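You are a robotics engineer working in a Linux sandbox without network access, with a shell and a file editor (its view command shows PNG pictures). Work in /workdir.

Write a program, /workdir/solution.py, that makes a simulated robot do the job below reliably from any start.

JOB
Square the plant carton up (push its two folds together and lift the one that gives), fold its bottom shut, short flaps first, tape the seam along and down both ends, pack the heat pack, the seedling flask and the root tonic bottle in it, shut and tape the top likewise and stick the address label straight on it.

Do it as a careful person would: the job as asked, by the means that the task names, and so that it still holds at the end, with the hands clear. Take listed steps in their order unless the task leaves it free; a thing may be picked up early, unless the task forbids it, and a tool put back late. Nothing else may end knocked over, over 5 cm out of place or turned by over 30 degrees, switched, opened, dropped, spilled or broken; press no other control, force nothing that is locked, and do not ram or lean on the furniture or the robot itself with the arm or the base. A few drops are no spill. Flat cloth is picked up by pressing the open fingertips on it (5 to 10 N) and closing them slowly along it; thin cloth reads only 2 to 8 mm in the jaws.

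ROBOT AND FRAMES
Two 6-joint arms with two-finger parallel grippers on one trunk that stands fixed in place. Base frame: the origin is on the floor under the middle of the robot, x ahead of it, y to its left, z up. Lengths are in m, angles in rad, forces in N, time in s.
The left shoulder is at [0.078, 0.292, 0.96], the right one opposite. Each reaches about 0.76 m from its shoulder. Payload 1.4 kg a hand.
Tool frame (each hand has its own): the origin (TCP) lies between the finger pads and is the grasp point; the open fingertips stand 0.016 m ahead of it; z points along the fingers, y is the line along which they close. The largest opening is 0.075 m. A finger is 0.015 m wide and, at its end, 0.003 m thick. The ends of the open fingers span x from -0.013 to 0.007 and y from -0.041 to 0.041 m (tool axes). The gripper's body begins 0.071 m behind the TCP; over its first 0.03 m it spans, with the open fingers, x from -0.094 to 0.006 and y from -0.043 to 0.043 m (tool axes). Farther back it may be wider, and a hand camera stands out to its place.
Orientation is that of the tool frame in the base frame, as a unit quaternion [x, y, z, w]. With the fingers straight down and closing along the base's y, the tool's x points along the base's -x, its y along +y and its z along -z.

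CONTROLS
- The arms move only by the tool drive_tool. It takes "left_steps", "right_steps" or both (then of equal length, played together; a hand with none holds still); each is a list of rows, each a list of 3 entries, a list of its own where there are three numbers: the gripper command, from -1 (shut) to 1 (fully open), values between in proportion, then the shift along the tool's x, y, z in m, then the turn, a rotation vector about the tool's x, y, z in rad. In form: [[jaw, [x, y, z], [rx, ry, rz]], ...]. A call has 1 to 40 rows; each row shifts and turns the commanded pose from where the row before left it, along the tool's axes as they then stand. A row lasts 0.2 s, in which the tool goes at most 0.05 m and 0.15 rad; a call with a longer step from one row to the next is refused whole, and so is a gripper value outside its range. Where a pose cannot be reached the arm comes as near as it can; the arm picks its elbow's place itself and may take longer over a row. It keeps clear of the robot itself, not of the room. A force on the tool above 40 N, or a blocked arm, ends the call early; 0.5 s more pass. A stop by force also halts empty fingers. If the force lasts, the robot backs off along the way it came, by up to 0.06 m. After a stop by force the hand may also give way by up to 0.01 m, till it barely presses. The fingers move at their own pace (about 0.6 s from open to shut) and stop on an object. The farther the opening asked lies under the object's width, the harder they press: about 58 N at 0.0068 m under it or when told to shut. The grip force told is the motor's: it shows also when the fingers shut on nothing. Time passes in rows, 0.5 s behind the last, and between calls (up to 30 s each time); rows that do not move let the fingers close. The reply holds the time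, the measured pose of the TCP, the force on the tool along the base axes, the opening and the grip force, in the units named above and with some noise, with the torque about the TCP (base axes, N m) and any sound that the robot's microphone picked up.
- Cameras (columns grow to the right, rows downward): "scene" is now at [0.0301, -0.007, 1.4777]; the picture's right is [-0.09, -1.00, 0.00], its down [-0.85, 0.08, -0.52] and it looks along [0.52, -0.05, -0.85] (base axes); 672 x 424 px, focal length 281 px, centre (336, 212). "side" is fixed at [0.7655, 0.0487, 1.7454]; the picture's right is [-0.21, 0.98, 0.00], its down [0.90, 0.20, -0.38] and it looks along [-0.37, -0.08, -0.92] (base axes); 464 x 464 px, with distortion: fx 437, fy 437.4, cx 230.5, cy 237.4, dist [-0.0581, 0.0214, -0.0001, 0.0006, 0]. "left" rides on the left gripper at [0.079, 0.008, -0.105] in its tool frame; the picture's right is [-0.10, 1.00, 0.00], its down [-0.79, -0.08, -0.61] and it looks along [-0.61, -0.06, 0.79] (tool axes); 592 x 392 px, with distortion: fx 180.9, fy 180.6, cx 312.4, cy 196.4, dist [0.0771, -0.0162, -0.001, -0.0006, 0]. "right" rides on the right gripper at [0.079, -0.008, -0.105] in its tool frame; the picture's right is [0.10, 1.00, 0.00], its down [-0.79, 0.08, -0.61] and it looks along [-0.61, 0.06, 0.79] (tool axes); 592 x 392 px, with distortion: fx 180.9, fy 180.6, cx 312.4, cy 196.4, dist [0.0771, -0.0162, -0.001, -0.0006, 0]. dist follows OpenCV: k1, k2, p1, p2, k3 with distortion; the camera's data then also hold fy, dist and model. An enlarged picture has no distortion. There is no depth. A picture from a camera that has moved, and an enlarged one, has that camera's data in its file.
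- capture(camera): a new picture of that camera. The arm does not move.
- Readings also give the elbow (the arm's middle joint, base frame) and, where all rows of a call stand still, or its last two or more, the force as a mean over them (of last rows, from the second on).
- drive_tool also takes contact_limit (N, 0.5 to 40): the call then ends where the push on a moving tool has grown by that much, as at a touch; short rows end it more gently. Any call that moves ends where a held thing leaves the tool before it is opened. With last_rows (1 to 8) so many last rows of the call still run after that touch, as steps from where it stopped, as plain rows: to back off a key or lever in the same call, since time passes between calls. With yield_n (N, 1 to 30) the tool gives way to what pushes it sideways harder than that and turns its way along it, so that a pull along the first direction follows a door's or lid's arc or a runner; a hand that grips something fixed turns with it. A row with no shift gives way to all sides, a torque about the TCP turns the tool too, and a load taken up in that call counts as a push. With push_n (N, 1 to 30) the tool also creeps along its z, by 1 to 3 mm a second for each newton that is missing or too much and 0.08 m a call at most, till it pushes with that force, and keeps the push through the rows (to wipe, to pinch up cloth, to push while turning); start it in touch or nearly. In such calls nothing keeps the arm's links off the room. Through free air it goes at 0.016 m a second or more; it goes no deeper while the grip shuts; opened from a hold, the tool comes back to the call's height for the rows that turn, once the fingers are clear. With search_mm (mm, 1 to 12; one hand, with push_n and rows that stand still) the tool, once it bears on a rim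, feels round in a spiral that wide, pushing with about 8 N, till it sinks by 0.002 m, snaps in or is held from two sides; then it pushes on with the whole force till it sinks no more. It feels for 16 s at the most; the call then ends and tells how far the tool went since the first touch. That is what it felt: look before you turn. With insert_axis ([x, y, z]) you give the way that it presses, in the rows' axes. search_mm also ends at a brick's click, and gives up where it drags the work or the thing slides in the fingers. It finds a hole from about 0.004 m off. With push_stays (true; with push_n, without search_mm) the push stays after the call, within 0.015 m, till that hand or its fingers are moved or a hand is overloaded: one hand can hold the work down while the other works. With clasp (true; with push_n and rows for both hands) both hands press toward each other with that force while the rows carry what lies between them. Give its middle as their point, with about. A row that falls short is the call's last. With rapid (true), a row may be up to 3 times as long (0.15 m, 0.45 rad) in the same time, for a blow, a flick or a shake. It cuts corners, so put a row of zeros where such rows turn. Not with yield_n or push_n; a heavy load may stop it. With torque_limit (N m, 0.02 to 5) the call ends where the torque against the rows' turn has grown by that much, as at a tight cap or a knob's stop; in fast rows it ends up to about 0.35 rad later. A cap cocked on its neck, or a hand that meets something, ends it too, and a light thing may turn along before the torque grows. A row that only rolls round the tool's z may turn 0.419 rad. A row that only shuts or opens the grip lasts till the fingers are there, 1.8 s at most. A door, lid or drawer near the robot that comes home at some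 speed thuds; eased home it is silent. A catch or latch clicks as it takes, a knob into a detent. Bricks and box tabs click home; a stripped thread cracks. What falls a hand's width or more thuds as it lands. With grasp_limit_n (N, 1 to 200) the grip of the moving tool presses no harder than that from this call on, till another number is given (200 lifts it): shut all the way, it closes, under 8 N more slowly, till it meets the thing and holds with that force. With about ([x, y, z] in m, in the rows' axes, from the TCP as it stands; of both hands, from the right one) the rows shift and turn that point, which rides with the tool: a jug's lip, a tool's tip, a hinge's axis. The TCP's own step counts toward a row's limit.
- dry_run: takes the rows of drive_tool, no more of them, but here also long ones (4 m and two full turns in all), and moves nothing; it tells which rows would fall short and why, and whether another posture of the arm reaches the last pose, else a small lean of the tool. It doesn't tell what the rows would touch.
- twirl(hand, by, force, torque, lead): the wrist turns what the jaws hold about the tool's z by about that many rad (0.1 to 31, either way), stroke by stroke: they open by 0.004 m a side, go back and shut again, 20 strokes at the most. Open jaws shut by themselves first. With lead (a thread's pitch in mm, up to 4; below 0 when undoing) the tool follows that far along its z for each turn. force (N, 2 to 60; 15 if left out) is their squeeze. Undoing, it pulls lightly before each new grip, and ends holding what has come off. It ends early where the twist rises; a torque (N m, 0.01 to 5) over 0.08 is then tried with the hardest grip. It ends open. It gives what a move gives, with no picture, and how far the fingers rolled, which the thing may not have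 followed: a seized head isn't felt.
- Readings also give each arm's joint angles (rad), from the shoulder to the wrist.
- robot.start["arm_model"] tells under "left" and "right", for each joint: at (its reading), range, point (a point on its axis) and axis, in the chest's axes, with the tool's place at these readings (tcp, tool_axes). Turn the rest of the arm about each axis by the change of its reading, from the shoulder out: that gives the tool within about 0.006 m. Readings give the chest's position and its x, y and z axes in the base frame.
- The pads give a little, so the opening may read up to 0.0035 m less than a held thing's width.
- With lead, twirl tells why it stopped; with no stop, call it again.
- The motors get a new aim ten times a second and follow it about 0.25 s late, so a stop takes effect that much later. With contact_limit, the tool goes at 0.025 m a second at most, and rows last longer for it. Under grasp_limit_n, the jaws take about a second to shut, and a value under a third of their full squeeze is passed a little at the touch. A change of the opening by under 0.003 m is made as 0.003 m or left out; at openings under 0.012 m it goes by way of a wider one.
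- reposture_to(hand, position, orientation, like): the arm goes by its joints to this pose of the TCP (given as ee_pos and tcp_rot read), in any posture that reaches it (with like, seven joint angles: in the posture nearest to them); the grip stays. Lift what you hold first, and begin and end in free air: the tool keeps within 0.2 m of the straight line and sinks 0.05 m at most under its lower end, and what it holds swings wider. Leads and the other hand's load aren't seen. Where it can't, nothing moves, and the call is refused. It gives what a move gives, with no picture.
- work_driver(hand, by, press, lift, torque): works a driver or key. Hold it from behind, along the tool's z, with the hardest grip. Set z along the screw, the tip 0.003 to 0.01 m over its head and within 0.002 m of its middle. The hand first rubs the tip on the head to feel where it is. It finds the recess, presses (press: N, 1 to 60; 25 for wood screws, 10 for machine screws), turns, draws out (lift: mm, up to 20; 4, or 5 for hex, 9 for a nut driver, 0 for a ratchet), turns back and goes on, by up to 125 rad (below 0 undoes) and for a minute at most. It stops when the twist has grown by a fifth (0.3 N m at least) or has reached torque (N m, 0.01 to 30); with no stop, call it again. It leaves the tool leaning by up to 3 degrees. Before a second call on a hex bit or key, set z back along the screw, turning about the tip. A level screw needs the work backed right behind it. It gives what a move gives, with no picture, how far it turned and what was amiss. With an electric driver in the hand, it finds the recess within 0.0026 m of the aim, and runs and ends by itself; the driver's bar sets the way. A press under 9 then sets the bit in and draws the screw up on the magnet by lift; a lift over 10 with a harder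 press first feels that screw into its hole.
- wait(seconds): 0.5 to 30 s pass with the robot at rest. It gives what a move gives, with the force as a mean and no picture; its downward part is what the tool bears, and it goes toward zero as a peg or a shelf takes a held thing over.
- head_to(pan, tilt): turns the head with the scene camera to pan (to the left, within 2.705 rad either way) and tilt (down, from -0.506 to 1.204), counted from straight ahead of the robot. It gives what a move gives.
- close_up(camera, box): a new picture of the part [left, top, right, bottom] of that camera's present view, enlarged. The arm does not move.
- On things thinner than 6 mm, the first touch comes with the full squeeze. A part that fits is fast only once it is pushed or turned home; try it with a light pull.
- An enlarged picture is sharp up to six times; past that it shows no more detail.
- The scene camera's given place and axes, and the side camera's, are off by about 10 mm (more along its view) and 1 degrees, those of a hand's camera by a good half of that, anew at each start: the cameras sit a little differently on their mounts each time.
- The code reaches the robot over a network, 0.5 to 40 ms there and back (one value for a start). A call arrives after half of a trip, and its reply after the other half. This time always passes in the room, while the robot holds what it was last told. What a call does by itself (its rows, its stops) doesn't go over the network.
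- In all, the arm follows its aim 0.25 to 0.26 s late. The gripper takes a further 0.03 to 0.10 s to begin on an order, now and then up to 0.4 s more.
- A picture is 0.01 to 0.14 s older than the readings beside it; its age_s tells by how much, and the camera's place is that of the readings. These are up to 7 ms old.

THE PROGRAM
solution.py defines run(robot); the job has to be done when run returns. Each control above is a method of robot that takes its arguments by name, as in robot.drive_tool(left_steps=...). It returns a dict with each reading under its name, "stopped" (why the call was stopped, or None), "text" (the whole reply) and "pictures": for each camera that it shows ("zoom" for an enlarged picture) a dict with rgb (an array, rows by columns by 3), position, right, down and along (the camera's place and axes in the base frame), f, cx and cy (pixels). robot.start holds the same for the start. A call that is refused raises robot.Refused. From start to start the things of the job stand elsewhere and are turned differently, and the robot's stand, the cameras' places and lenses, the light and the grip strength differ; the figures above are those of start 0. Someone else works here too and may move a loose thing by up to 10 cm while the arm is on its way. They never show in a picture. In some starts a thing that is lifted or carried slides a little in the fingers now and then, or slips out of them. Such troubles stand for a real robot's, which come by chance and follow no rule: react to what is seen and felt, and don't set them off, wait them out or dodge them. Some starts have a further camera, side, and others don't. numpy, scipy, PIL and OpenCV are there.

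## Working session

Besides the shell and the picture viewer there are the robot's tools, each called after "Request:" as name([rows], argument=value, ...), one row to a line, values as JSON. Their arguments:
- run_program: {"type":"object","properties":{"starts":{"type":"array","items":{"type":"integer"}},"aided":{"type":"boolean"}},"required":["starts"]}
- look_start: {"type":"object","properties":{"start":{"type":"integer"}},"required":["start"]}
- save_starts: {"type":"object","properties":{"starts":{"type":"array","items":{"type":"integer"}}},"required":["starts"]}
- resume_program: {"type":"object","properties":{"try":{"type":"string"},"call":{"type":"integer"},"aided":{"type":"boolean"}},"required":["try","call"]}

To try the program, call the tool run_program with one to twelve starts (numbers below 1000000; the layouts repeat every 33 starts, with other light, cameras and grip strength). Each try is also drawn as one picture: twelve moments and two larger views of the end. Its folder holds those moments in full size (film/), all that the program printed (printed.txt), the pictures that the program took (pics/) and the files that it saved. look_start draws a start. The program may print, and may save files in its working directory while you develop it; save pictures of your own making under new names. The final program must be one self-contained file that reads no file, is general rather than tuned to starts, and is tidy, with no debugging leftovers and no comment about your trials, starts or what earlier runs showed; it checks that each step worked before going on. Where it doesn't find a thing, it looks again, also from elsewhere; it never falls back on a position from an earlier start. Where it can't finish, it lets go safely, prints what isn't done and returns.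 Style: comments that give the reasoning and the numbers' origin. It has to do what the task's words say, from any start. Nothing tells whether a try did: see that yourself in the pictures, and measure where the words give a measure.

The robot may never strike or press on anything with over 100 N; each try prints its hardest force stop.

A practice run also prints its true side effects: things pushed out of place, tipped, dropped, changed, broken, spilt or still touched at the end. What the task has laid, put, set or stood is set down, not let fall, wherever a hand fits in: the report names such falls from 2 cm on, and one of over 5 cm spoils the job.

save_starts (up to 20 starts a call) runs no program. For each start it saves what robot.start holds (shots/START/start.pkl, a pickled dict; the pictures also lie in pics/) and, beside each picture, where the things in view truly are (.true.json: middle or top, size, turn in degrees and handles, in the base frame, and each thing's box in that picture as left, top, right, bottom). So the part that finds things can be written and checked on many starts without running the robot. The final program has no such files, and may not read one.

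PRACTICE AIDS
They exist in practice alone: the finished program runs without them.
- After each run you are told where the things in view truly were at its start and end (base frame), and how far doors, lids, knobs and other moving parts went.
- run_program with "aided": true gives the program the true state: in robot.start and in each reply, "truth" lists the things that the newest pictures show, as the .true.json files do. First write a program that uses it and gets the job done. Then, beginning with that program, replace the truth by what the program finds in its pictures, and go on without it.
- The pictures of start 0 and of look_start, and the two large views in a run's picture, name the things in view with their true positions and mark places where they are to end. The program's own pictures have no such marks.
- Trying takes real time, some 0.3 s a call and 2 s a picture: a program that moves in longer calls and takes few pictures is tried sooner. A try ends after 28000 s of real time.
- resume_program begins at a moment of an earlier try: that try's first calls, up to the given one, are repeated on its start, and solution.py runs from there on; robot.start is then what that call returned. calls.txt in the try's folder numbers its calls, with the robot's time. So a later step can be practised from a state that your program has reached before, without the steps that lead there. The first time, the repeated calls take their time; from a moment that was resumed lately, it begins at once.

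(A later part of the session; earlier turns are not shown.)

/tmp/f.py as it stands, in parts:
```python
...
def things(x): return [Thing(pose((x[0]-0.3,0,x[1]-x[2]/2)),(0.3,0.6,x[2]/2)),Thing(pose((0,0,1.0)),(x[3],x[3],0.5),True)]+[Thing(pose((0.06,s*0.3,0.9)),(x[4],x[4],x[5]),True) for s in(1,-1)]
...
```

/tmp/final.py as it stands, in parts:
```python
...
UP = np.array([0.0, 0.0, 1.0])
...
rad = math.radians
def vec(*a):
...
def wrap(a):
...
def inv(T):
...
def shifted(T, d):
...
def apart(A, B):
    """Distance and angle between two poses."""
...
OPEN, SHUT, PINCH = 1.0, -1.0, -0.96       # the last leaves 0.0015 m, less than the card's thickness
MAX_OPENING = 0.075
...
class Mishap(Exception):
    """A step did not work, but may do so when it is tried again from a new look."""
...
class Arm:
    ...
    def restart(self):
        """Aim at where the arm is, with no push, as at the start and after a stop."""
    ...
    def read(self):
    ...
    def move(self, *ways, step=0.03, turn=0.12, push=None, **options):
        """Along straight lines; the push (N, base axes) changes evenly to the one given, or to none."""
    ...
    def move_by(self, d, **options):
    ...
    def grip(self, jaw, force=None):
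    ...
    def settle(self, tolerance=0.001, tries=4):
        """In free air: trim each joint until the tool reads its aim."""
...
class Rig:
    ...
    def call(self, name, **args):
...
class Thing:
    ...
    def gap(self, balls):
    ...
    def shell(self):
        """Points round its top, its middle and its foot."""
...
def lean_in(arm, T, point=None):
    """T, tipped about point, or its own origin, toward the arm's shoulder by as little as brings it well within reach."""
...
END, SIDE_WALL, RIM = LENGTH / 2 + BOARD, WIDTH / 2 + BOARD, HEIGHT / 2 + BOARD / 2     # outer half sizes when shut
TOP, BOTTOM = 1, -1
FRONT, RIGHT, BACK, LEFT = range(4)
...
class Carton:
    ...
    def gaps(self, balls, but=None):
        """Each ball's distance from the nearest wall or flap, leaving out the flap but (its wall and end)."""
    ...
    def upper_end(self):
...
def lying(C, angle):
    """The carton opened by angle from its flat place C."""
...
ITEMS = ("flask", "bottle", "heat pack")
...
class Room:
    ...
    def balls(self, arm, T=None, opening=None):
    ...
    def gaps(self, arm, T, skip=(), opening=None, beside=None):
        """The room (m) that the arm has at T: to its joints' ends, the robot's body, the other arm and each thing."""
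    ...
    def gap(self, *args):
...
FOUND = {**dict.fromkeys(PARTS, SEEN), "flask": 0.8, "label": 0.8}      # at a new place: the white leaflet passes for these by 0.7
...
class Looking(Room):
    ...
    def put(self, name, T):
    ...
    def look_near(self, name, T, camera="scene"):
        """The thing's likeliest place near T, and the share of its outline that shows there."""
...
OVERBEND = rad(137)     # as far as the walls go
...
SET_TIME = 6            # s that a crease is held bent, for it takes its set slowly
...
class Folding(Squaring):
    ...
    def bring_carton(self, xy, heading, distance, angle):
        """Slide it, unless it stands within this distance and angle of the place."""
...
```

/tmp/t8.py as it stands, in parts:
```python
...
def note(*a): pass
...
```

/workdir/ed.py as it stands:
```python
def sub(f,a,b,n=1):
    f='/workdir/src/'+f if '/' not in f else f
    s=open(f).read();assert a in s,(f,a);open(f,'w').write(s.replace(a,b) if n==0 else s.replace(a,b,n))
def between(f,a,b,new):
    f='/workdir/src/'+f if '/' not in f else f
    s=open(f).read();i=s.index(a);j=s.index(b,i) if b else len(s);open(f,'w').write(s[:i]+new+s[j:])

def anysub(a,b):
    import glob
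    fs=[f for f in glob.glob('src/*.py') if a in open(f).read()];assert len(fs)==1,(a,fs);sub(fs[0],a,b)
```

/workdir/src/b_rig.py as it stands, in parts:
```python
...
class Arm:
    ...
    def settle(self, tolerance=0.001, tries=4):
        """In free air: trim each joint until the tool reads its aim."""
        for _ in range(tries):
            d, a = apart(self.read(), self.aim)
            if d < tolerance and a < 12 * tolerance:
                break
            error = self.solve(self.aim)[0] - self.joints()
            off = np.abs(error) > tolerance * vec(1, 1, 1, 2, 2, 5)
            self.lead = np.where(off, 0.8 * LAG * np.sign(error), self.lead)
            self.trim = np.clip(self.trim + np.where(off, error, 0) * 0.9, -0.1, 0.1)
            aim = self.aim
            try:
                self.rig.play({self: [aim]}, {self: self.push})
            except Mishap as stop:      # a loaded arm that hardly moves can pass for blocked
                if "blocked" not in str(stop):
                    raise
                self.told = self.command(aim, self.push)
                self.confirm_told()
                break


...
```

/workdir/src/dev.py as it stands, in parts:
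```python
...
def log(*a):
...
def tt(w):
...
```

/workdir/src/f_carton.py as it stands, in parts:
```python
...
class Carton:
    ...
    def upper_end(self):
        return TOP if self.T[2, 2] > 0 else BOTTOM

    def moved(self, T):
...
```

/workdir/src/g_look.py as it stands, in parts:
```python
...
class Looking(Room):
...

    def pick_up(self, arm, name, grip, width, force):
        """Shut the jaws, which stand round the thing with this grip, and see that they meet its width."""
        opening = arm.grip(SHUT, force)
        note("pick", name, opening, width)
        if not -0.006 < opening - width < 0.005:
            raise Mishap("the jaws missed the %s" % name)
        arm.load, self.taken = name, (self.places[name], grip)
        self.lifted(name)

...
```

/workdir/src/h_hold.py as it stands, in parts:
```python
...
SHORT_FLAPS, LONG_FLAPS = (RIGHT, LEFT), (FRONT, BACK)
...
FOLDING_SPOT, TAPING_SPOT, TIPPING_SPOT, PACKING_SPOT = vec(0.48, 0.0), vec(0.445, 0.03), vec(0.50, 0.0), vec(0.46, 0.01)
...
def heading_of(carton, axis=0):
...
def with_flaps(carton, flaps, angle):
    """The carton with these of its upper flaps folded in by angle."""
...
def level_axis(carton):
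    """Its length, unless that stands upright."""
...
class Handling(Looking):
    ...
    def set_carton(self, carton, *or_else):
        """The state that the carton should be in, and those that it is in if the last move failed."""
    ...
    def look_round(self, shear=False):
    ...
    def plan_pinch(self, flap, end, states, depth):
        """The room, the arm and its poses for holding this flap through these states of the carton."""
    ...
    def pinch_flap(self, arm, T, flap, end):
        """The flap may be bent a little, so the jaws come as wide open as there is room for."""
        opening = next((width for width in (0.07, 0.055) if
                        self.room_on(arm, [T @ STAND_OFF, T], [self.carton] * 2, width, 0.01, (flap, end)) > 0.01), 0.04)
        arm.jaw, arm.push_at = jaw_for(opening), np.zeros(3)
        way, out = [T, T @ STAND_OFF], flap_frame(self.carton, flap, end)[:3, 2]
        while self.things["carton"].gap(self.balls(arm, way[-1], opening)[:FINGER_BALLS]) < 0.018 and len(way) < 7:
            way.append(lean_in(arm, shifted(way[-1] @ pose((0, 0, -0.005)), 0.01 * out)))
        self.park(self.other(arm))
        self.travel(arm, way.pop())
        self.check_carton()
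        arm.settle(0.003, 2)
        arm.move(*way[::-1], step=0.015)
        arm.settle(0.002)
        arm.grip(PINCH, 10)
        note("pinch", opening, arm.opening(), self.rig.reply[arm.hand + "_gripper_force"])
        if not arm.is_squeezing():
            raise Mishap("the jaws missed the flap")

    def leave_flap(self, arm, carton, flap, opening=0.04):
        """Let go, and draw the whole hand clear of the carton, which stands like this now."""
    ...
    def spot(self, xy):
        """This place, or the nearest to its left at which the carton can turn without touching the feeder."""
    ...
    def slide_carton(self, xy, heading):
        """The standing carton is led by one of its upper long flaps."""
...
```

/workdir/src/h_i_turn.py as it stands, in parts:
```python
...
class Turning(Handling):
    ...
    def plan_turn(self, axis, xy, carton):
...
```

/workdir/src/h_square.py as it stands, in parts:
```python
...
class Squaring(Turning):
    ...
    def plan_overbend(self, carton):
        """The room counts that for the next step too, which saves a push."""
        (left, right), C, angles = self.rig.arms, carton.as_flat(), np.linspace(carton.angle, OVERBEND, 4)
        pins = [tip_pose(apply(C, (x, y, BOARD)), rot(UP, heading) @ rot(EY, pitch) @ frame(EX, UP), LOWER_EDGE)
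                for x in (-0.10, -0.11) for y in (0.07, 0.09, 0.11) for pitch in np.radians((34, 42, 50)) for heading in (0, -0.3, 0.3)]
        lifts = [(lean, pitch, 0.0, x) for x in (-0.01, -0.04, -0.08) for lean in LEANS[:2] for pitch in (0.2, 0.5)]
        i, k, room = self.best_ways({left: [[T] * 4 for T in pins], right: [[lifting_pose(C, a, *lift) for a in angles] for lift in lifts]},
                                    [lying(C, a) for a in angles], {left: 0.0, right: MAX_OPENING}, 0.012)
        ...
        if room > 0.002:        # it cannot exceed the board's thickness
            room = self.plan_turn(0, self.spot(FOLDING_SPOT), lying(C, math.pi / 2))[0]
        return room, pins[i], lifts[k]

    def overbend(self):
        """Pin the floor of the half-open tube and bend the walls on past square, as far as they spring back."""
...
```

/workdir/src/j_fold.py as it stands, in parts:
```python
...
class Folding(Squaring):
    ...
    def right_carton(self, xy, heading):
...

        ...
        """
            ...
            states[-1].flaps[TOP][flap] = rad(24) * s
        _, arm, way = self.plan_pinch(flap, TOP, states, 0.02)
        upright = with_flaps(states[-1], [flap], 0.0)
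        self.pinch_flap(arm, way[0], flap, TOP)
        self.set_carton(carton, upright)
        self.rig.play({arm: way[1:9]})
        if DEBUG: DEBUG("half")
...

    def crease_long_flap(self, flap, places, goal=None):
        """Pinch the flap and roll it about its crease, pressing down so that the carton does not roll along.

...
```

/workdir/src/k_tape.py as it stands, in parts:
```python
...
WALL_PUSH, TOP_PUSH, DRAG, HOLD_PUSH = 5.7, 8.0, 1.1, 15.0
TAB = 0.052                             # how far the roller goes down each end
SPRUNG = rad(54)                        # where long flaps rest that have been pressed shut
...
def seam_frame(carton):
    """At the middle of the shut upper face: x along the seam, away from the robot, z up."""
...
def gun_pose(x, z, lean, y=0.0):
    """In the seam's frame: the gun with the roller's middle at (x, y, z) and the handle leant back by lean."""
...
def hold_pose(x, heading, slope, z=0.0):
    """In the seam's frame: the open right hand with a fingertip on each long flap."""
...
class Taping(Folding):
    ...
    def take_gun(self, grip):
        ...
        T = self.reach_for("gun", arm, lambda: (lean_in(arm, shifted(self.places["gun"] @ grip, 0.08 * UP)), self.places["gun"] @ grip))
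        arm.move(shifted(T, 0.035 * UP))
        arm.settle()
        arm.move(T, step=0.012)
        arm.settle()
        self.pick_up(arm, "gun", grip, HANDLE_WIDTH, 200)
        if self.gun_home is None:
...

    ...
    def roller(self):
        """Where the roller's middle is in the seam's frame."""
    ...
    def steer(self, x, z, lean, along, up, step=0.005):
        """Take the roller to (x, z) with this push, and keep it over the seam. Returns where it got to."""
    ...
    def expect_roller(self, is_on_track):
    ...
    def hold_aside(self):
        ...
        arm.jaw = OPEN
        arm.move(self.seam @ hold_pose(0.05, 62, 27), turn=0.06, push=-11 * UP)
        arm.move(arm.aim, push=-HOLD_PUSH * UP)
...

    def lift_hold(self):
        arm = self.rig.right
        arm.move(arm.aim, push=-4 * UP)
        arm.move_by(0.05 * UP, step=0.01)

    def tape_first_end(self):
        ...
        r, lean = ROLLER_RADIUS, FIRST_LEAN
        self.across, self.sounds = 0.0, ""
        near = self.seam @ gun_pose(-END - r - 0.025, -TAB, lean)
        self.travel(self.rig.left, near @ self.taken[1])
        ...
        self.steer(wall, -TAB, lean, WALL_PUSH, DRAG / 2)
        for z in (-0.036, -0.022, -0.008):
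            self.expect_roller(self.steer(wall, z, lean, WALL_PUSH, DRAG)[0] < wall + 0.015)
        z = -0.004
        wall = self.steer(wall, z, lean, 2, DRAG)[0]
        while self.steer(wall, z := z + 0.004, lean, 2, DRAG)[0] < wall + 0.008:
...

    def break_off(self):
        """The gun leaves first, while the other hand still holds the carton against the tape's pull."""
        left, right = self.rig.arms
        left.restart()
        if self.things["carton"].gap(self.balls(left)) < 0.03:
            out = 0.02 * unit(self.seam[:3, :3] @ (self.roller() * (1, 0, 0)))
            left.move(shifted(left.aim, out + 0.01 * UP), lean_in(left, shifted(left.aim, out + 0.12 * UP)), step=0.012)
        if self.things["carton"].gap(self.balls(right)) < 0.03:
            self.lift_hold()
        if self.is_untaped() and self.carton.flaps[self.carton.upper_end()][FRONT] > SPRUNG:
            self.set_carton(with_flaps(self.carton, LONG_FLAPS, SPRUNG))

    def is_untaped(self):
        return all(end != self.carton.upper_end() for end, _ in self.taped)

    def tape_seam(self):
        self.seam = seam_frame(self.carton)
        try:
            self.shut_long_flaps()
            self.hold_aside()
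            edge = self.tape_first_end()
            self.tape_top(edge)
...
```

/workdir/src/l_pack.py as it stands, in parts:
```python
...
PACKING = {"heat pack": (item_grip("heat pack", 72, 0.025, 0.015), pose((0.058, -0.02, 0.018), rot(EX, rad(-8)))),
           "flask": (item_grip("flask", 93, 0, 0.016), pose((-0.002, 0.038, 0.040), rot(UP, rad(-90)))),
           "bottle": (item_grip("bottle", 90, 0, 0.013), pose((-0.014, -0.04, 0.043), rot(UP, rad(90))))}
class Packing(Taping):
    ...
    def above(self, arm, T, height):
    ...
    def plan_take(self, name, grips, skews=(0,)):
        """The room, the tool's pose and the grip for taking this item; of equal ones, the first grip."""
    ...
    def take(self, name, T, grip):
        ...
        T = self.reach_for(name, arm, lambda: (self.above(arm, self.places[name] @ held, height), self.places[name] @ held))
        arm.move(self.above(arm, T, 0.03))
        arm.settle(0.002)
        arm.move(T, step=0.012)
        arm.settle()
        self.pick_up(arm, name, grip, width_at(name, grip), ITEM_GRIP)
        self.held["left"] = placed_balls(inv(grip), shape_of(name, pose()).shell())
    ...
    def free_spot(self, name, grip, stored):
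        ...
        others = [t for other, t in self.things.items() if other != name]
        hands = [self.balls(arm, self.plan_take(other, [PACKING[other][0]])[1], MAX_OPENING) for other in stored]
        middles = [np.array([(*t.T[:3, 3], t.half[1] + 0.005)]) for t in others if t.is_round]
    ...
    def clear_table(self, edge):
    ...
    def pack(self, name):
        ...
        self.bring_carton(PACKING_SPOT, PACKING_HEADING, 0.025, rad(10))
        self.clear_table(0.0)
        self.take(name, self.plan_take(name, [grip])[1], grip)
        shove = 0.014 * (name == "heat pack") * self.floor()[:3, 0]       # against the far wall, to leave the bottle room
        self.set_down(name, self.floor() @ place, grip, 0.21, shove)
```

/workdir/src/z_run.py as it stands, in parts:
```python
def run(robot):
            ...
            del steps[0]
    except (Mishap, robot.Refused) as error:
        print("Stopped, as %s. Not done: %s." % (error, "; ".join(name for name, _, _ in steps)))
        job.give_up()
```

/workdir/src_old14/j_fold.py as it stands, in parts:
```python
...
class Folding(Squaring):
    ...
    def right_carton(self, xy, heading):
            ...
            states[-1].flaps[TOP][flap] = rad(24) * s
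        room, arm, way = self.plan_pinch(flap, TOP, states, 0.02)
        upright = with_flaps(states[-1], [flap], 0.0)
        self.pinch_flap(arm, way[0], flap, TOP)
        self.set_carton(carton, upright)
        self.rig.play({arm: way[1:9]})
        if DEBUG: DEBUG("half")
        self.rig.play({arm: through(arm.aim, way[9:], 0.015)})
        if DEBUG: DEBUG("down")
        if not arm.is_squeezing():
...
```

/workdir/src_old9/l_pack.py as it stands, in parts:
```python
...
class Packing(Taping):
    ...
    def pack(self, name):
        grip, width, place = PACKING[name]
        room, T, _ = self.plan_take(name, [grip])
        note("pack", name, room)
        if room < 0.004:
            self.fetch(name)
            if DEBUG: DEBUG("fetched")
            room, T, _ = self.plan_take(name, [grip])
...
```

View /tmp/a.png

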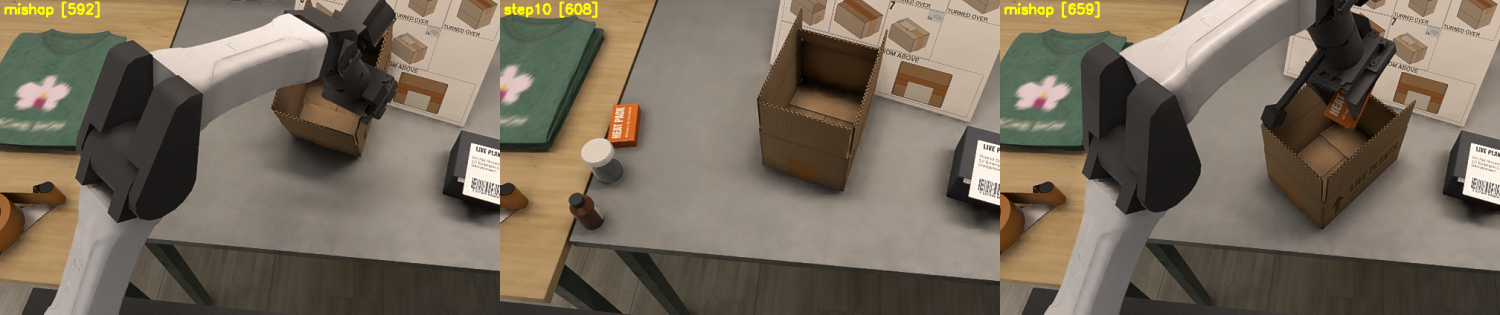

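```bash
cd /workdir && cat > /tmp/e2.py <<'EOF'
exec(open('ed.py').read())
# settle never leans
anysub('''        """In free air: trim each joint until the tool reads its aim."""
        for _ in range(tries):
            d, a = apart(self.read(), self.aim)
            if d < tolerance and a < 12 * tolerance:
                break
''','''        """In free air: trim each joint until the tool reads its aim. If it does not follow, it touches something."""
        before = math.inf
        for _ in range(tries):
            d, a = apart(self.read(), self.aim)
            if d < tolerance and a < 12 * tolerance or d > max(0.007, 0.8 * before):
                break
            before = d
''')
anysub('''    def pick_up(self, arm, name, grip, width, force):
        """Shut the jaws, which stand round the thing with this grip, and see that they meet its width."""
        opening = arm.grip(SHUT, force)
        note("pick", name, opening, width)
        if not -0.006 < opening - width < 0.005:
            raise Mishap("the jaws missed the %s" % name)
        arm.load, self.taken = name, (self.places[name], grip)
''','''    def close_in(self, arm, name, T):
        """The last stretch to the grip at T: after one more look, and without leaning on anything."""
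        arm.settle(0.002)
        seen, share = self.look_near(name, self.places[name], arm.hand)
        note("last look", name, share, apart(seen, self.places[name])[0])
        if share > FOUND[name] and apart(seen, self.places[name])[0] > 0.015:
            self.put(name, seen)
            raise Mishap("the %s has been moved" % name)
        arm.move(T, step=0.012)
        note("close in", arm.read()[:3, 3] - T[:3, 3])
        if (T - arm.read())[:3, 3] @ T[:3, 2] > 0.009:
            raise Mishap("the fingers have met something on their way to the %s" % name)
        arm.settle()

    def pick_up(self, arm, name, grip, width, force):
        """Shut the jaws, which stand round the thing with this grip, and see that they meet its width."""
        opening = arm.grip(SHUT, force)
        note("pick", name, opening, width)
        if not -0.006 < opening - width < 0.005:
            raise Mishap("the jaws missed the %s" % name)
        arm.load, self.taken = name, (arm.aim @ inv(grip), grip)
''')
anysub('''        arm.move(self.above(arm, T, 0.03))
        arm.settle(0.002)
        arm.move(T, step=0.012)
        arm.settle()
''','''        arm.move(self.above(arm, T, 0.03))
        self.close_in(arm, name, T)
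''')
anysub('''        arm.move(shifted(T, 0.035 * UP))
        arm.settle()
        arm.move(T, step=0.012)
        arm.settle()
''','''        arm.move(shifted(T, 0.035 * UP))
        self.close_in(arm, "gun", T)
''')
anysub('''        self.take(name, self.plan_take(name, [grip])[1], grip)
''','''        room, T, _ = self.plan_take(name, [grip])
        if room < -0.004:
            raise Mishap("the hand finds no room at the %s" % name)
        self.take(name, T, grip)
''')
anysub('''        hands = [self.balls(arm, self.plan_take(other, [PACKING[other][0]])[1], MAX_OPENING) for other in stored]''',
'''        hands = [self.balls(arm, self.plan_take(other, [PACKING[other][0]])[1], MAX_OPENING) for other in stored]''')
# the walls' sweep
anysub('''            room = self.plan_turn(0, self.spot(FOLDING_SPOT), lying(C, math.pi / 2))[0]
        return''','''            room = self.plan_turn(0, self.spot(FOLDING_SPOT), lying(C, math.pi / 2))[0]
        items = np.vstack([self.things[name].shell() for name in ITEMS])
        room = min(room, *(lying(C, a).gaps(items).min() - 0.008 for a in np.linspace(math.pi / 2, OVERBEND, 6)))
        return''')
# taping
anysub("hold_pose(0.05, 62, 27)","hold_pose(0.05, 66, 24)")
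anysub("gun_pose(-END - r - 0.025, -TAB, lean)","gun_pose(-END - r - 0.02, -TAB, lean)")
anysub('''        for z in (-0.036, -0.022, -0.008):
            self.expect_roller(self.steer(wall, z, lean, WALL_PUSH, DRAG)[0] < wall + 0.015)
        z = -0.004
''','''        high = 0.0      # under the push the soft arm rides up the wall
        for z in (-0.036, -0.021, -0.008):
            at = self.steer(wall, z - high, lean, WALL_PUSH, DRAG)
            self.expect_roller(at[0] < wall + 0.022)
            high += at[2] - z
        z = -0.004 - high / 2
''')
anysub('''    def lift_hold(self):
        arm = self.rig.right
        arm.move(arm.aim, push=-4 * UP)
        arm.move_by(0.05 * UP, step=0.01)
''','''    def lift_hold(self, height=0.05):
        arm = self.rig.right
        arm.move(arm.aim, push=-4 * UP)
        arm.move(*(lean_in(arm, shifted(arm.aim, s * height * UP)) for s in (0.5, 1)), step=0.01)
''')
between('k_tape.py','    def break_off(self):','    def is_untaped','''    def break_off(self):
        """The gun leaves first, while the other hand still holds the carton against the tape's pull.

        That hand then rises above the flaps, which may spring up after it.
        """
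        left, right = self.rig.arms
        near = [arm for arm in self.rig.arms if self.things["carton"].gap(self.balls(arm, arm.read())) < 0.03]
        if "rip" in self.sounds:
            self.taped.add((self.carton.upper_end(), "begun"))
        if (self.carton.upper_end(), "top") not in self.taped and self.carton.flaps[self.carton.upper_end()][FRONT] > SPRUNG:
            self.set_carton(with_flaps(self.carton, LONG_FLAPS, SPRUNG), self.carton)
        left.restart()
        try:
            if left in near:
                out = self.seam[:3, :3] @ vec(0.015 * np.sign(self.roller()[0]), 0, 0.01)
                left.move(shifted(left.aim, out), lean_in(left, shifted(left.aim, out + self.seam[:3, :3] @ vec(0, 0.05, 0.11))), step=0.012)
        finally:
            if right in near:
                self.lift_hold(0.1)

''')
anysub('''        self.seam = seam_frame(self.carton)
        try:''','''        self.seam, self.sounds = seam_frame(self.carton), ""
        try:''')
anysub('''        self.across, self.sounds = 0.0, ""
''','''        self.across = 0.0
''')
# standing it upright
anysub('''        _, arm, way = self.plan_pinch(flap, TOP, states, 0.02)
        upright = with_flaps(states[-1], [flap], 0.0)
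        self.pinch_flap(arm, way[0], flap, TOP)
        self.set_carton(carton, upright)
''','''        room, arm, way = self.plan_pinch(flap, TOP, states, 0.02)
        if room < 0.004 and np.linalg.norm(carton.T[:2, 3] - self.spot(TIPPING_SPOT)) > 0.03:
            self.slide_carton(self.spot(TIPPING_SPOT), math.pi / 2)
            raise Mishap("the carton stood badly for tipping")
        upright = with_flaps(states[-1], [flap], rad(5))
        self.pinch_flap(arm, way[0], flap, TOP)
        self.set_carton(carton, upright, with_flaps(upright, [flap], rad(30)))      # if the flap slips out, it stays bent
''')
anysub('''        return TOP if self.T[2, 2] > 0 else BOTTOM
''','''        """The end whose flaps are free to be worked: the top, unless it stands bottom up."""
        return TOP if self.T[2, 2] > -0.5 else BOTTOM
''')
anysub('''    def crease_long_flap(self''','''    def open_short_flaps(self):
        """A short flap that leans in is in the way of packing. Bent back by as much, it comes to rest about upright."""
        for flap in SHORT_FLAPS:
            if (now := self.carton.flaps[TOP][flap]) > rad(15):
                states = [with_flaps(self.carton, [flap], angle) for angle in np.linspace(now, rad(-16), 9)]
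                _, arm, way = self.plan_pinch(flap, TOP, states, 0.02)
                self.pinch_flap(arm, way[0], flap, TOP)
                arm.move(*way[1:], push=-3 * UP)
                self.rig.call("wait", seconds=SET_TIME)
                arm.move(*way[-2:4:-1])
                self.leave_flap(arm, states[5], flap)
                self.look_round()

    def crease_long_flap(self''')
anysub('''        self.clear_table(0.0)
''','''        self.open_short_flaps()
        self.clear_table(0.0)
''')
anysub('''        arm.move(*way[::-1], step=0.015)
        arm.settle(0.002)''','''        arm.move(*way[::-1], step=0.015)
        note("at flap", arm.read()[:3, 3] - T[:3, 3])
        arm.settle(0.002)''')
anysub('''    except (Mishap, robot.Refused) as error:
        print("Stopped''','''    except Exception as error:      # whatever went wrong, the hands must not stay where they are
        print("Stopped''')
EOF
python3 /tmp/e2.py; cat src/m_label.py | sed -n 20,147p
```

```text
def drooping_outline(B, bends):
    """Points, tangents and inward directions round the label whose held third lies in the frame B."""
    spine = np.cumsum([-LABEL_BEND * EX] + [LABEL_BEND * rot(EY, a) @ EX for a in np.cumsum((0, *bends))], 0)
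    ring = apply(B, np.vstack([spine + HALF["label"][1] * EY, spine[::-1] - HALF["label"][1] * EY]))
    return along_edges([(a, b, ring.mean(0) - (a + b) / 2) for a, b in zip(ring, np.roll(ring, 1, 0))], 0.0045)


def fit_label(view, B, droop):
    """How the label has shifted and turned in its plane from the frame B, and the share of its outline that shows."""
    white = colour_maps(view, plan_grid(0.3, 0.65, -0.2, 0.2, TABLE, 0.01))["white"]
    scale = view.f[0] / np.linalg.norm(B[:3, 3] - view.T[:3, 3])
    white = blur(cv2.morphologyEx(white, cv2.MORPH_CLOSE, np.ones((int(0.003 * scale) * 2 + 1,) * 2)), 0.7)     # without its print

    def made(x):
        return drooping_outline(B @ pose((x[0], x[1], 0), rot(UP, x[2])), x[3:] + droop)

    def fit(x):
        for reach in (0.012, 0.006, 0.003, 0.0015):
            ok, found, normal = find_edges(view, white, *made(x), max(1.5, reach * scale), 0.15)
            x = robust_fit(lambda x: np.sum((view.project(made(x)[0]) - found) * normal, 1)[ok],
                           x, (0.01, 0.01, 0.2, 0.001 + droop, 0.001 + droop), scale=max(0.5, reach * scale / 3))
        return pose((x[0], x[1], 0), rot(UP, x[2])), ok.mean()

    return max((fit(vec(0, 0.02 * turn, turn, 0, 0)) for turn in (0, -0.2, 0.2)), key=lambda fit: fit[1])


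def laying_way(skew, roll):
    """In the label's final frame: its far end touches first, and the hand tips up as it sinks, to keep off the carton."""
    steep = math.asin(0.47 / math.cos(skew))
    return [tip_pose(vec(-0.04 - 0.004 * s, 0, z), rot(EY, rad(10) + s * (steep - rad(10))) @ pointing(skew, 0, roll), TIP_MIDDLE)
            for s, z in ((0, 0.06), (0, 0.04), (0.35, 0.025), (0.75, 0.014), (1, 0.011))]


class Labelling(Packing):
    """The right hand takes the label by its free end, lays it on, and presses it down."""

    def label_way(self, slope, skew, roll):
        """To look from, to come in level with the jaws round the label's end, and to hold it."""
        L, grip = self.places["label"], label_grip(slope, skew, roll)
        level = tip_pose(vec(LABEL_HELD - 0.003 - HALF["label"][0], 0, 0.002), grip[:3, :3], TIP_MIDDLE)
        return [L @ T for T in (shifted(level, (-0.03, 0, 0.025)), shifted(level, (-0.03, 0, 0)), level, grip)]

    def plan_label(self, goal):
        arm, best = self.rig.right, (-1.0, None)
        for hold in [np.radians((slope, skew, roll)) for skew in (0, 15, -15, 30, -30) for slope in (25, 35, 15, 45, 5, 55) for roll in (90, -90)]:
            room = min(*(self.gap(arm, T, ("arm", "label"), 0.03) for T in self.label_way(*hold)),
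                       *(self.gap(arm, goal @ T, ("arm", "label", "carton"), 0.0) for T in laying_way(*hold[1:])))
            best = max(best, (min(room, 0.008), hold), key=lambda b: b[0])
            if room >= 0.008:
                break
        note("label plan", best[0], np.degrees(best[1]))
        return best[1]

    def take_label(self, goal):
        arm = self.rig.right
        arm.jaw, arm.push_at = jaw_for(0.03), TIP_MIDDLE
        self.reach_for("label", arm, lambda: self.label_way(*self.plan_label(goal))[::3])
        self.label_hold = self.plan_label(goal)
        way, back = self.label_way(*self.label_hold), -self.places["label"][:3, 0]
        self.travel(arm, way[0])
        arm.move(way[1])
        arm.settle()
        arm.move(way[2], step=0.008)
        arm.jaw = jaw_for(0.012)
        arm.move(way[3], step=0.005)
        arm.grip(SHUT, 10)
        self.lifted("label")
        arm.load = "label"
        self.held["right"] = placed_balls(inv(label_grip(*self.label_hold)),
                                          np.array([(x, y, -0.3 * (x + 0.02), 0.01) for x in (0, 0.055) for y in (-0.03, 0.03)]))
        arm.move(shifted(way[3], 0.01 * UP + 0.015 * back), shifted(way[3], 0.1 * UP + 0.04 * back), step=0.008)

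    def see_label(self, B, droop):
        view = self.eyes.close(corners(B @ pose((LABEL_BEND / 2, 0, 0)), (0.09, 0.08)))
        shift, share = fit_label(view, B, droop)
        note("label", shift[:2, 3], math.degrees(yaw_of(shift)), "share %.2f" % share)
        return shift if share > SEEN else None

    def stick_label(self):
        """A look at the label in the fingers tells how to aim, for it cannot be moved once it has touched."""
        arm, goal = self.rig.right, seam_frame(self.carton) @ LABEL_PLACE
        if arm.load is None:
            if "label" not in self.places:
                self.search("label")
            self.take_label(goal)
        way, grip = [goal @ T for T in laying_way(*self.label_hold[1:])], end_grip(*self.label_hold[1:])
        self.travel(arm, shifted(way[0], 0.03 * UP))
        self.check_carton()
        arm.move(way[0])
        arm.settle()
        if DEBUG: DEBUG("hover")
        shift = self.see_label(arm.read() @ inv(grip), LABEL_DROOP)
        arm.load, self.held["right"] = None, np.zeros((0, 4))
        if shift is None:
            raise Mishap("the label is not in the jaws")
        way = [T @ inv(grip) @ inv(shift) @ grip for T in way]
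        arm.move(way[0])
        arm.settle()
        arm.move(*way[1:], step=0.005)
        arm.grip(jaw_for(0.008))
        back = -goal[:3, 0]
        arm.move(shifted(way[-1], 0.03 * back), step=0.005)
        arm.move_by(0.03 * back + 0.04 * UP)

    def label_on_carton(self):
        """Its frame there, or None."""
        if "label" in self.places or self.rig.right.load:
            return None
        to_bend = pose((LABEL_BEND - HALF["label"][0], 0, 0))
        B = seam_frame(self.carton) @ LABEL_PLACE @ to_bend
        shift = self.see_label(B, 0.0)
        return None if shift is None else B @ shift @ inv(to_bend)

    def press_label(self):
        """Dab it down all over; a stroke would drag the light carton along."""
        arm, L = self.rig.right, self.label_on_carton()
        if L is None:
            raise Mishap("the label does not show on the carton")
        for opening in (0.0, 0.046):
            arm.jaw, arm.push_at = jaw_for(opening), FINGER_EDGE
            spots = [L @ hold_pose(x, 0, 55) for x in np.linspace(0.048, -0.048, 6)]
            self.travel(arm, shifted(spots[0], 0.025 * UP))
            self.rig.play({arm: [shifted(T, z * UP) for T in spots for z in (0.015, 0.004, 0, 0, 0, 0.004, 0.015)]},
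                          {arm: [-force * UP for _ in spots for force in (0, 0, 4, 7, 7, 2, 0)]})
        arm.move_by(0.03 * UP)
        self.label_is_down = True
```

```bash
cd /workdir && cat > /tmp/e3.py <<'EOF'
exec(open('ed.py').read())
anysub('''        room, arm, way = self.plan_pinch(flap, TOP, states, 0.02)
        if room < 0.004 and np.linalg.norm(carton.T[:2, 3] - self.spot(TIPPING_SPOT)) > 0.03:
            self.slide_carton(self.spot(TIPPING_SPOT), math.pi / 2)
            raise Mishap("the carton stood badly for tipping")
''','''        _, arm, way = self.plan_pinch(flap, TOP, states, 0.02)
''')
anysub('''        carton, flap = self.carton, RIGHT if''','''        self.bring_carton(TIPPING_SPOT, math.pi / 2, 0.05, rad(25))
        carton, flap = self.carton, RIGHT if''')
anysub('''            if np.linalg.norm(self.carton.T[:2, 3] - xy) < distance and abs(wrap(2 * (heading_of(self.carton) - heading))) < 2 * angle:
''','''            turn = wrap(2 * (heading_of(self.carton, level_axis(self.carton)) - heading)) / 2
            if np.linalg.norm(self.carton.T[:2, 3] - xy) < distance and abs(turn) < angle:
''')
anysub("LONG_FLAPS, SPRUNG), self.carton)","LONG_FLAPS, SPRUNG))")
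EOF
python3 /tmp/e3.py; ./md 114 186 9 3 ""
```

```text
resume try runs/114_start186 call 529
```

Request:
resume_program(try="runs/114_start186", call=529, aided=true)

```text
start 186: the program ran to its end; ended at 1168 s after 261 calls; force stops 0; side effects: none; picture: runs/118_start186/film.png
truly, at the start (base frame, m): heat pack middle [0.561, 0.28, 0.751], turned 15.0 degrees; plant carton inside top [0.377, 0.105, 0.818], turned -93.0 degrees; seedling flask middle [0.337, 0.271, 0.779], turned -28.0 degrees; root tonic bottle middle [0.646, 0.189, 0.781], turned 62.0 degrees; address label middle [0.425, -0.255, 0.815], turned -82.0 degrees; plant carton back bottom flap middle [0.326, -0.043, 0.751], turned to 0.0 degrees (shut 90.0, open 0.0); plant carton left bottom flap middle [0.338, 0.142, 0.748], turned to 0.0 degrees (shut 90.0, open 0.0); plant carton back wall middle [0.419, -0.047, 0.751], turned to 178.0 degrees (shut 90.0, open 0.0); plant carton front bottom flap middle [0.333, 0.107, 0.742], turned to 0.0 degrees (shut 90.0, open 0.0); plant carton left wall middle [0.428, 0.138, 0.748], turned to 2.0 degrees (shut 90.0, open 0.0); plant carton left top flap middle [0.518, 0.134, 0.748], turned to 0.0 degrees (shut 90.0, open 0.0); plant carton back top flap middle [0.513, -0.051, 0.751], turned to 0.0 degrees (shut 90.0, open 0.0); label feeder middle [0.451, -0.251, 0.777], turned -82.0 degrees; green tape gun middle [0.5, 0.416, 0.769], turned -5.0 degrees; plant carton front top flap middle [0.52, 0.098, 0.742], turned to 0.0 degrees (shut 90.0, open 0.0)
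truly, at the end (base frame, m): plant carton middle [0.498, 0.084, 0.797], turned -36.0 degrees; heat pack middle [0.49, -0.03, 0.758], turned -36.0 degrees; plant carton inside top [0.453, 0.023, 0.748], turned -36.0 degrees; seedling flask middle [0.345, 0.396, 0.766], turned 28.0 degrees; root tonic bottle middle [0.411, 0.442, 0.781], turned 100.0 degrees; address label middle [0.425, -0.255, 0.815], turned -82.0 degrees; green tape gun middle [0.204, 0.672, 0.769], turned -12.0 degrees; pot deck middle [0.468, -0.545, 0.754], turned -2.0 degrees; parts block middle [0.358, -0.77, 0.748], turned -90.0 degrees; level float middle [0.358, -0.813, 0.789], turned -90.0 degrees; level tube middle [0.358, -0.862, 0.78], turned -90.0 degrees; label feeder middle [0.451, -0.251, 0.777], turned -82.0 degrees; folded green t-shirt middle [0.605, 0.711, 0.769], turned -89.0 degrees; watering trough middle [0.538, -0.79, 0.771], turned -90.0 degrees
truly, parts that move: plant carton back bottom flap turns from 90 (shut) to 0 (open) degrees: 0 at the start, -24.3 to 90.3 on the way, 90.3 at the end; plant carton left bottom flap turns from 90 (shut) to 0 (open) degrees: 0 at the start, 0 to 153.5 on the way, 90 at the end; plant carton back wall turns from 90 (shut) to 0 (open) degrees: 178 at the start, 45 to 178 on the way, 89.4 at the end; plant carton front bottom flap turns from 90 (shut) to 0 (open) degrees: 0 at the start, -1.5 to 90.3 on the way, 90.3 at the end; plant carton left wall turns from 90 (shut) to 0 (open) degrees: 2 at the start, 2 to 135 on the way, 90.6 at the end; plant carton left top flap turns from 90 (shut) to 0 (open) degrees: 0 at the start, -0.5 to 1.2 on the way, -0.5 at the end; plant carton back top flap turns from 90 (shut) to 0 (open) degrees: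 0 at the start, 0 to 3.1 on the way, 0.9 at the end; plant carton front top flap turns from 90 (shut) to 0 (open) degrees: 0 at the start, -1.7 to 1.7 on the way, 0.8 at the end
EXC <run_path>.Mishap: the flask is not to be seen
```

```bash
cd /workdir && cat > lv <<'EOF'
#!/bin/bash
# ./lv [RUN [START]] : short log of the last (or a given) run
if [ -z "$1" ]; then d=$(ls -d runs/* | sort -t/ -k2 -n | tail -1); else d=$(ls -d runs/$(printf %03d $1)_start${2:-*} | head -1); fi
grep -v "\] see \|^   I\|CKPT\|pinch . \(left\|right\)\|\] carry\|\] steer" $d/log.txt | cut -c1-${W:-130}
EOF
chmod +x lv; ./lv | head -40
```

```text
===== 9 stand it upright cpu 1
[529] slide [0.5 0. ] 1.5707963267948966 0.010999942370121389
[531] carton False [0.4006 0.0112 0.854 ] 90.35280792106151 [31931] fill 0.972 off 0.0068
[532] at flap [ 0.0025 -0.0034  0.0072]
[537] pinch 0.07 0.0029 0.1
[537] MISHAP the jaws missed the flap
[538] mishap l tip [0.2861 0.1021 0.945 ] m-a [-3. 11. -4.] a3.0 F [-2.2  2.3 -1.8] op 0.0029
[538] mishap r tip [ 0.2593 -0.5516  0.9924] m-a [-1.  1. -0.] a0.2 F [ 3.5 -2.3  1.2] op 0.0359
   T  [0.44, 0.075, 0.854] 84.0 89 {'Kb': 90.3, 'Kt': 1.0, 'bw': 89.4, 'Fb': 90.3, 'Ft': 0.8, 'Lb': 90.0, 'Lt': 1.2, 'lw': 90.6, '
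[545] carton False [ 0.4306 -0.0012  0.854 ] 90.35280792106151 [39850] fill 0.950 off 0.0309
[549] slide [0.5 0. ] 1.5707963267948966 0.010999942370120627
[551] carton False [0.425  0.0031 0.854 ] 90.35280792106151 [32816] fill 0.975 off 0.0056
[552] at flap [ 0.0038 -0.0025  0.0059]
[556] pinch 0.07 0.0013 0.3
[556] MISHAP the jaws missed the flap
[557] mishap l tip [0.3183 0.0838 0.9503] m-a [-2. -3.  1.] a0.9 F [ 1.2 -0.7 -1.9] op 0.0013
[557] mishap r tip [ 0.2584 -0.5517  0.9928] m-a [-1. -0.  0.] a0.2 F [ 1.5 -2.   1.4] op 0.0359
   T  [0.472, 0.064, 0.854] 83.0 89 {'Kb': 90.3, 'Kt': 1.0, 'bw': 89.4, 'Fb': 90.3, 'Ft': 0.8, 'Lb': 90.0, 'Lt': 1.2, 'lw': 90.6, 
[564] carton False [ 0.4594 -0.0119  0.854 ] 90.35280792106151 [37722] fill 0.947 off 0.0306
[571] carton False [ 0.4531 -0.0112  0.854 ] 90.35280792106151 [28678] fill 0.959 off 0.0071
[572] at flap [0.0012 0.0012 0.001 ]
[573] pinch 0.07 0.0031 25.7
[579] carton False [0.4413 0.0262 0.7973] 90.35280792106151 [38316] fill 0.945 off 0.0200
   T  [0.497, 0.087, 0.797] -37.0 90 {}
===== 10 pack the heat pack cpu 8
[590] last look heat pack 0.6792452830188679 4.8093550107298285e-05
[591] close in [ 0.0006 -0.0012  0.0009]
[593] pick heat pack 0.0494 0.05
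[600] down heat pack [-0.001  -0.0004  0.0016]
[605] carton False [0.4444 0.0244 0.7973] 90.35280792106151 [37441] fill 0.945 off 0.0063
   T  [0.498, 0.084, 0.797] -36.0 90 {}
===== 11 pack the flask cpu 10
[615] last look flask 1.0 0.0022475770863154567
[616] close in [0.001  0.0019 0.0021]
[618] pick flask 0.052 0.053
  !! call 619 drive_tool stopped in row 4 (left hand): the held thing left the tool; the commanded pose is now the measured one []
[619] MISHAP stopped in row 4 (left hand): the held thing left the tool; the commanded pose is now the measured one
[620] mishap l tip [0.3148 0.4387 0.8628] m-a [0. 0. 0.] a0.0 F [-1.6 -0.9 -1.5] op 0.0359
[620] mishap r tip [ 0.2576 -0.5519  0.9928] m-a [0. 0. 0.] a0.0 F [ 0.5 -1.2 -0.3] op 0.0359
   T  [0.498, 0.084, 0.797] -36.0 90 {'Ft': 0.8, 'Lb': 90.0, 'Lt': -0.5, 'lw': 90.6}
```

```bash
cd /workdir && ./tg 118 186 616 623 "seedling flask" | cut -c1-170; python3 - <<'EOF'
import pickle
for r in pickle.load(open('/workdir/runs/118_start186/rec.pkl','rb')):
    if r['n']==619: print(r['r']['text'][:900])
EOF
for d in runs/11[24]_start*; do echo -n "$(basename $d) "; grep -c "pick \(flask\|bottle\|heat\)" $d/log.txt | tr '\n' ' '; grep -B1 "!! call.*held thing" $d/log.txt | grep -c "pick \(flask\|bottle\|heat\)"; done | tr '\n' ';'; cat runs/118_start186/printed.txt | head
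```

```text
616  l3 0.326 0.444 0.823 o74.9 g0 | 0.324 0.439 0.779 y2 t0
617  l1 0.325 0.441 0.822 o74.9 g0 | 0.324 0.439 0.779 y2 t0
618  l1 0.325 0.441 0.820 o52.0 g14 | 0.324 0.438 0.780 y2 t0
619  l4 0.325 0.441 0.881 o35.9 g0 | 0.345 0.396 0.766 y28 t89 STOP row 4 (left hand): the held thing left the tool; 
621  l1 0.325 0.440 0.881 o21.1 g0 | 0.345 0.396 0.766 y28 t89
622  l1 0.325 0.441 0.881 o33.0 g0 | 0.345 0.396 0.766 y28 t89
623  l3 0.326 0.440 0.913 o33.0 g0 | 0.345 0.396 0.766 y28 t89
time: 975.3
left_ee_pos: [0.3247, 0.4408, 0.8808]
left_tcp_rot: [-0.015, 1.0, 0.01, -0.016]
left_contact_force: [-1.6, -0.9, -1.5]
left_wrist_torque: [0.07, -0.02, 0.02]
left_opening: 0.0359
left_gripper_force: 0.1
left_joint angles: [-0.417, 0.344, 0.0, 1.829, 0.991, 1.6, -0.387]
left_elbow: [0.159, 0.3439, 1.209]
right_ee_pos: [0.2551, -0.5532, 1.0113]
right_tcp_rot: [0.456, 0.877, -0.071, 0.136]
right_contact_force: [0.5, -1.2, -0.3]
right_wrist_torque: [-0.01, 0.03, 0.02]
right_opening: 0.0359
right_gripper_force: 0.1
right_joint angles: [-0.913, 0.07, 0.0, 1.621, 1.143, 1.585, 0.044]
right_elbow: [0.0829, -0.33, 1.2229]
left joints allow a turn about the tool's z of: [1.745, -2.618]
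chest position: [0.0, 0.0001, 0.96]
chest axes: [[1.0, 0.0, 0.0], [0.0, 1.0, 0.0], [0.0, 0.0, 1.0]]
head pan, tilt: [0.101, 1.002]
stopped in row 4 (left hand): the held thing left the tool; the commande
112_start144 0 0;112_start145 0 0;112_start146 6 0;112_start147 7 2;112_start148 0 0;112_start151 0 0;112_start153 0 0;112_start155 3 0;112_start156 6 0;112_start157 0 0;114_start158 3 0;114_start159 2 1;114_start162 7 0;114_start163 5 0;114_start177 4 0;114_start178 3 0;114_start181 3 0;114_start184 7 0;114_start186 3 0;114_start190 4 1;EXC <run_path>.Mishap: the flask is not to be seen
```

```bash
cd /workdir && cat > exp/grip.py <<'EOF'
def main(w):
    global ITEM_GRIP
    ITEM_GRIP=25
    w.pack('flask');tt(w)
EOF
./mk exp/grip.py 118 11 186
```

```text
resume try runs/118_start186 call 609
```

Request:
resume_program(try="runs/118_start186", call=609, aided=true)

```text
start 186: the program ran to its end; ended at 990 s after 18 calls; force stops 0; side effects: none; picture: runs/119_start186/film.png
truly, at the start (base frame, m): heat pack middle [0.561, 0.28, 0.751], turned 15.0 degrees; plant carton inside top [0.377, 0.105, 0.818], turned -93.0 degrees; seedling flask middle [0.337, 0.271, 0.779], turned -28.0 degrees; root tonic bottle middle [0.646, 0.189, 0.781], turned 62.0 degrees; address label middle [0.425, -0.255, 0.815], turned -82.0 degrees; plant carton back bottom flap middle [0.326, -0.043, 0.751], turned to 0.0 degrees (shut 90.0, open 0.0); plant carton left bottom flap middle [0.338, 0.142, 0.748], turned to 0.0 degrees (shut 90.0, open 0.0); plant carton back wall middle [0.419, -0.047, 0.751], turned to 178.0 degrees (shut 90.0, open 0.0); plant carton front bottom flap middle [0.333, 0.107, 0.742], turned to 0.0 degrees (shut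 90.0, open 0.0); plant carton left wall middle [0.428, 0.138, 0.748], turned to 2.0 degrees (shut 90.0, open 0.0); plant carton left top flap middle [0.518, 0.134, 0.748], turned to 0.0 degrees (shut 90.0, open 0.0); plant carton back top flap middle [0.513, -0.051, 0.751], turned to 0.0 degrees (shut 90.0, open 0.0); label feeder middle [0.451, -0.251, 0.777], turned -82.0 degrees; green tape gun middle [0.5, 0.416, 0.769], turned -5.0 degrees; plant carton front top flap middle [0.52, 0.098, 0.742], turned to 0.0 degrees (shut 90.0, open 0.0)
truly, at the end (base frame, m): plant carton middle [0.498, 0.084, 0.797], turned -36.0 degrees; heat pack middle [0.49, -0.03, 0.758], turned -36.0 degrees; plant carton inside top [0.453, 0.023, 0.748], turned -36.0 degrees; seedling flask middle [0.472, 0.056, 0.783], turned -126.0 degrees; root tonic bottle middle [0.411, 0.442, 0.781], turned 100.0 degrees; address label middle [0.425, -0.255, 0.815], turned -82.0 degrees; plant carton front top flap middle [0.498, 0.084, 0.891], turned to 0.8 degrees (shut 90.0, open 0.0); plant carton left top flap middle [0.361, 0.09, 0.887], turned to -0.5 degrees (shut 90.0, open 0.0); plant carton back top flap middle [0.406, -0.038, 0.891], turned to 0.9 degrees (shut 90.0, open 0.0); plant carton right top flap middle [0.539, -0.041, 0.887], turned to 5.2 degrees (shut 90.0, open 0.0); plant carton left wall middle [0.362, 0.089, 0.797], turned to 90.6 degrees (shut 90.0, open 0.0); plant carton back wall middle [0.405, -0.038, 0.797], turned to 89.4 degrees (shut 90.0, open 0.0); plant carton right wall middle [0.542, -0.044, 0.797], turned to 90.6 degrees (shut 90.0, open 0.0); plant carton front bottom flap middle [0.475, 0.054, 0.742], turned to 90.3 degrees (shut 90.0, open 0.0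); plant carton left bottom flap middle [0.392, 0.066, 0.746], turned to 90.0 degrees (shut 90.0, open 0.0); plant carton back bottom flap middle [0.428, -0.008, 0.742], turned to 90.3 degrees (shut 90.0, open 0.0)
truly, parts that move: plant carton back bottom flap turns from 90 (shut) to 0 (open) degrees: 0 at the start, 0 to 90.3 on the way, 90.3 at the end; plant carton left bottom flap turns from 90 (shut) to 0 (open) degrees: 0 at the start, 0 to 90 on the way, 90 at the end; plant carton back wall turns from 90 (shut) to 0 (open) degrees: 178 at the start, 89.4 to 178 on the way, 89.4 at the end; plant carton front bottom flap turns from 90 (shut) to 0 (open) degrees: 0 at the start, 0 to 90.3 on the way, 90.3 at the end; plant carton left wall turns from 90 (shut) to 0 (open) degrees: 2 at the start, 2 to 90.6 on the way, 90.6 at the end; plant carton left top flap turns from 90 (shut) to 0 (open) degrees: 0 at the start, -0.5 to 1.2 on the way, -0.5 at the end; plant carton back top flap turns from 90 (shut) to 0 (open) degrees: 0 at the start, 0 to 1 on the way, 0.9 at the end; plant carton front top flap turns from 90 (shut) to 0 (open) degrees: 0 at the start, 0 to 0.8 on the way, 0.8 at the end
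```

```bash
cd /workdir && ./lv | head -8;  ./tg 119 186 616 623 "seedling flask" | cut -c1-170
```

```text
[616] last look flask 1.0 0.002491083500579162
[617] close in [0.0011 0.0023 0.003 ]
[620] pick flask 0.052 0.053
[624] down flask [0.0006 0.0008 0.0016]
   T  [0.498, 0.084, 0.797] -36.0 90 {'Kb': 90.3, 'Kt': 0.9, 'bw': 89.4, 'Fb': 90.3, 'Ft': 0.8, 'Lb': 90.0, 'Lt': -0.5, 'lw': 90.6
617  l3 0.326 0.445 0.824 o74.9 g0 | 0.324 0.439 0.779 y2 t0
618  l1 0.325 0.441 0.822 o74.9 g0 | 0.324 0.439 0.779 y2 t0
619  l1 0.324 0.443 0.821 o74.9 g0 | 0.324 0.439 0.779 y2 t0
620  l1 0.325 0.443 0.821 o52.0 g25 | 0.325 0.438 0.780 y2 t0
621  l4 0.323 0.442 0.876 o52.0 g24 | 0.323 0.438 0.834 y2 t1
622  l22 0.459 0.056 1.036 o52.0 g25 | 0.469 0.058 0.992 y-125 t14
623  l2 0.464 0.053 1.003 o52.0 g25 | 0.471 0.055 0.959 y-125 t11
```

```bash
cd /workdir && sed -i 's/ITEM_GRIP=25/ITEM_GRIP=12/' exp/grip.py && ./mk exp/grip.py 118 11 186
```

```text
resume try runs/118_start186 call 609
```

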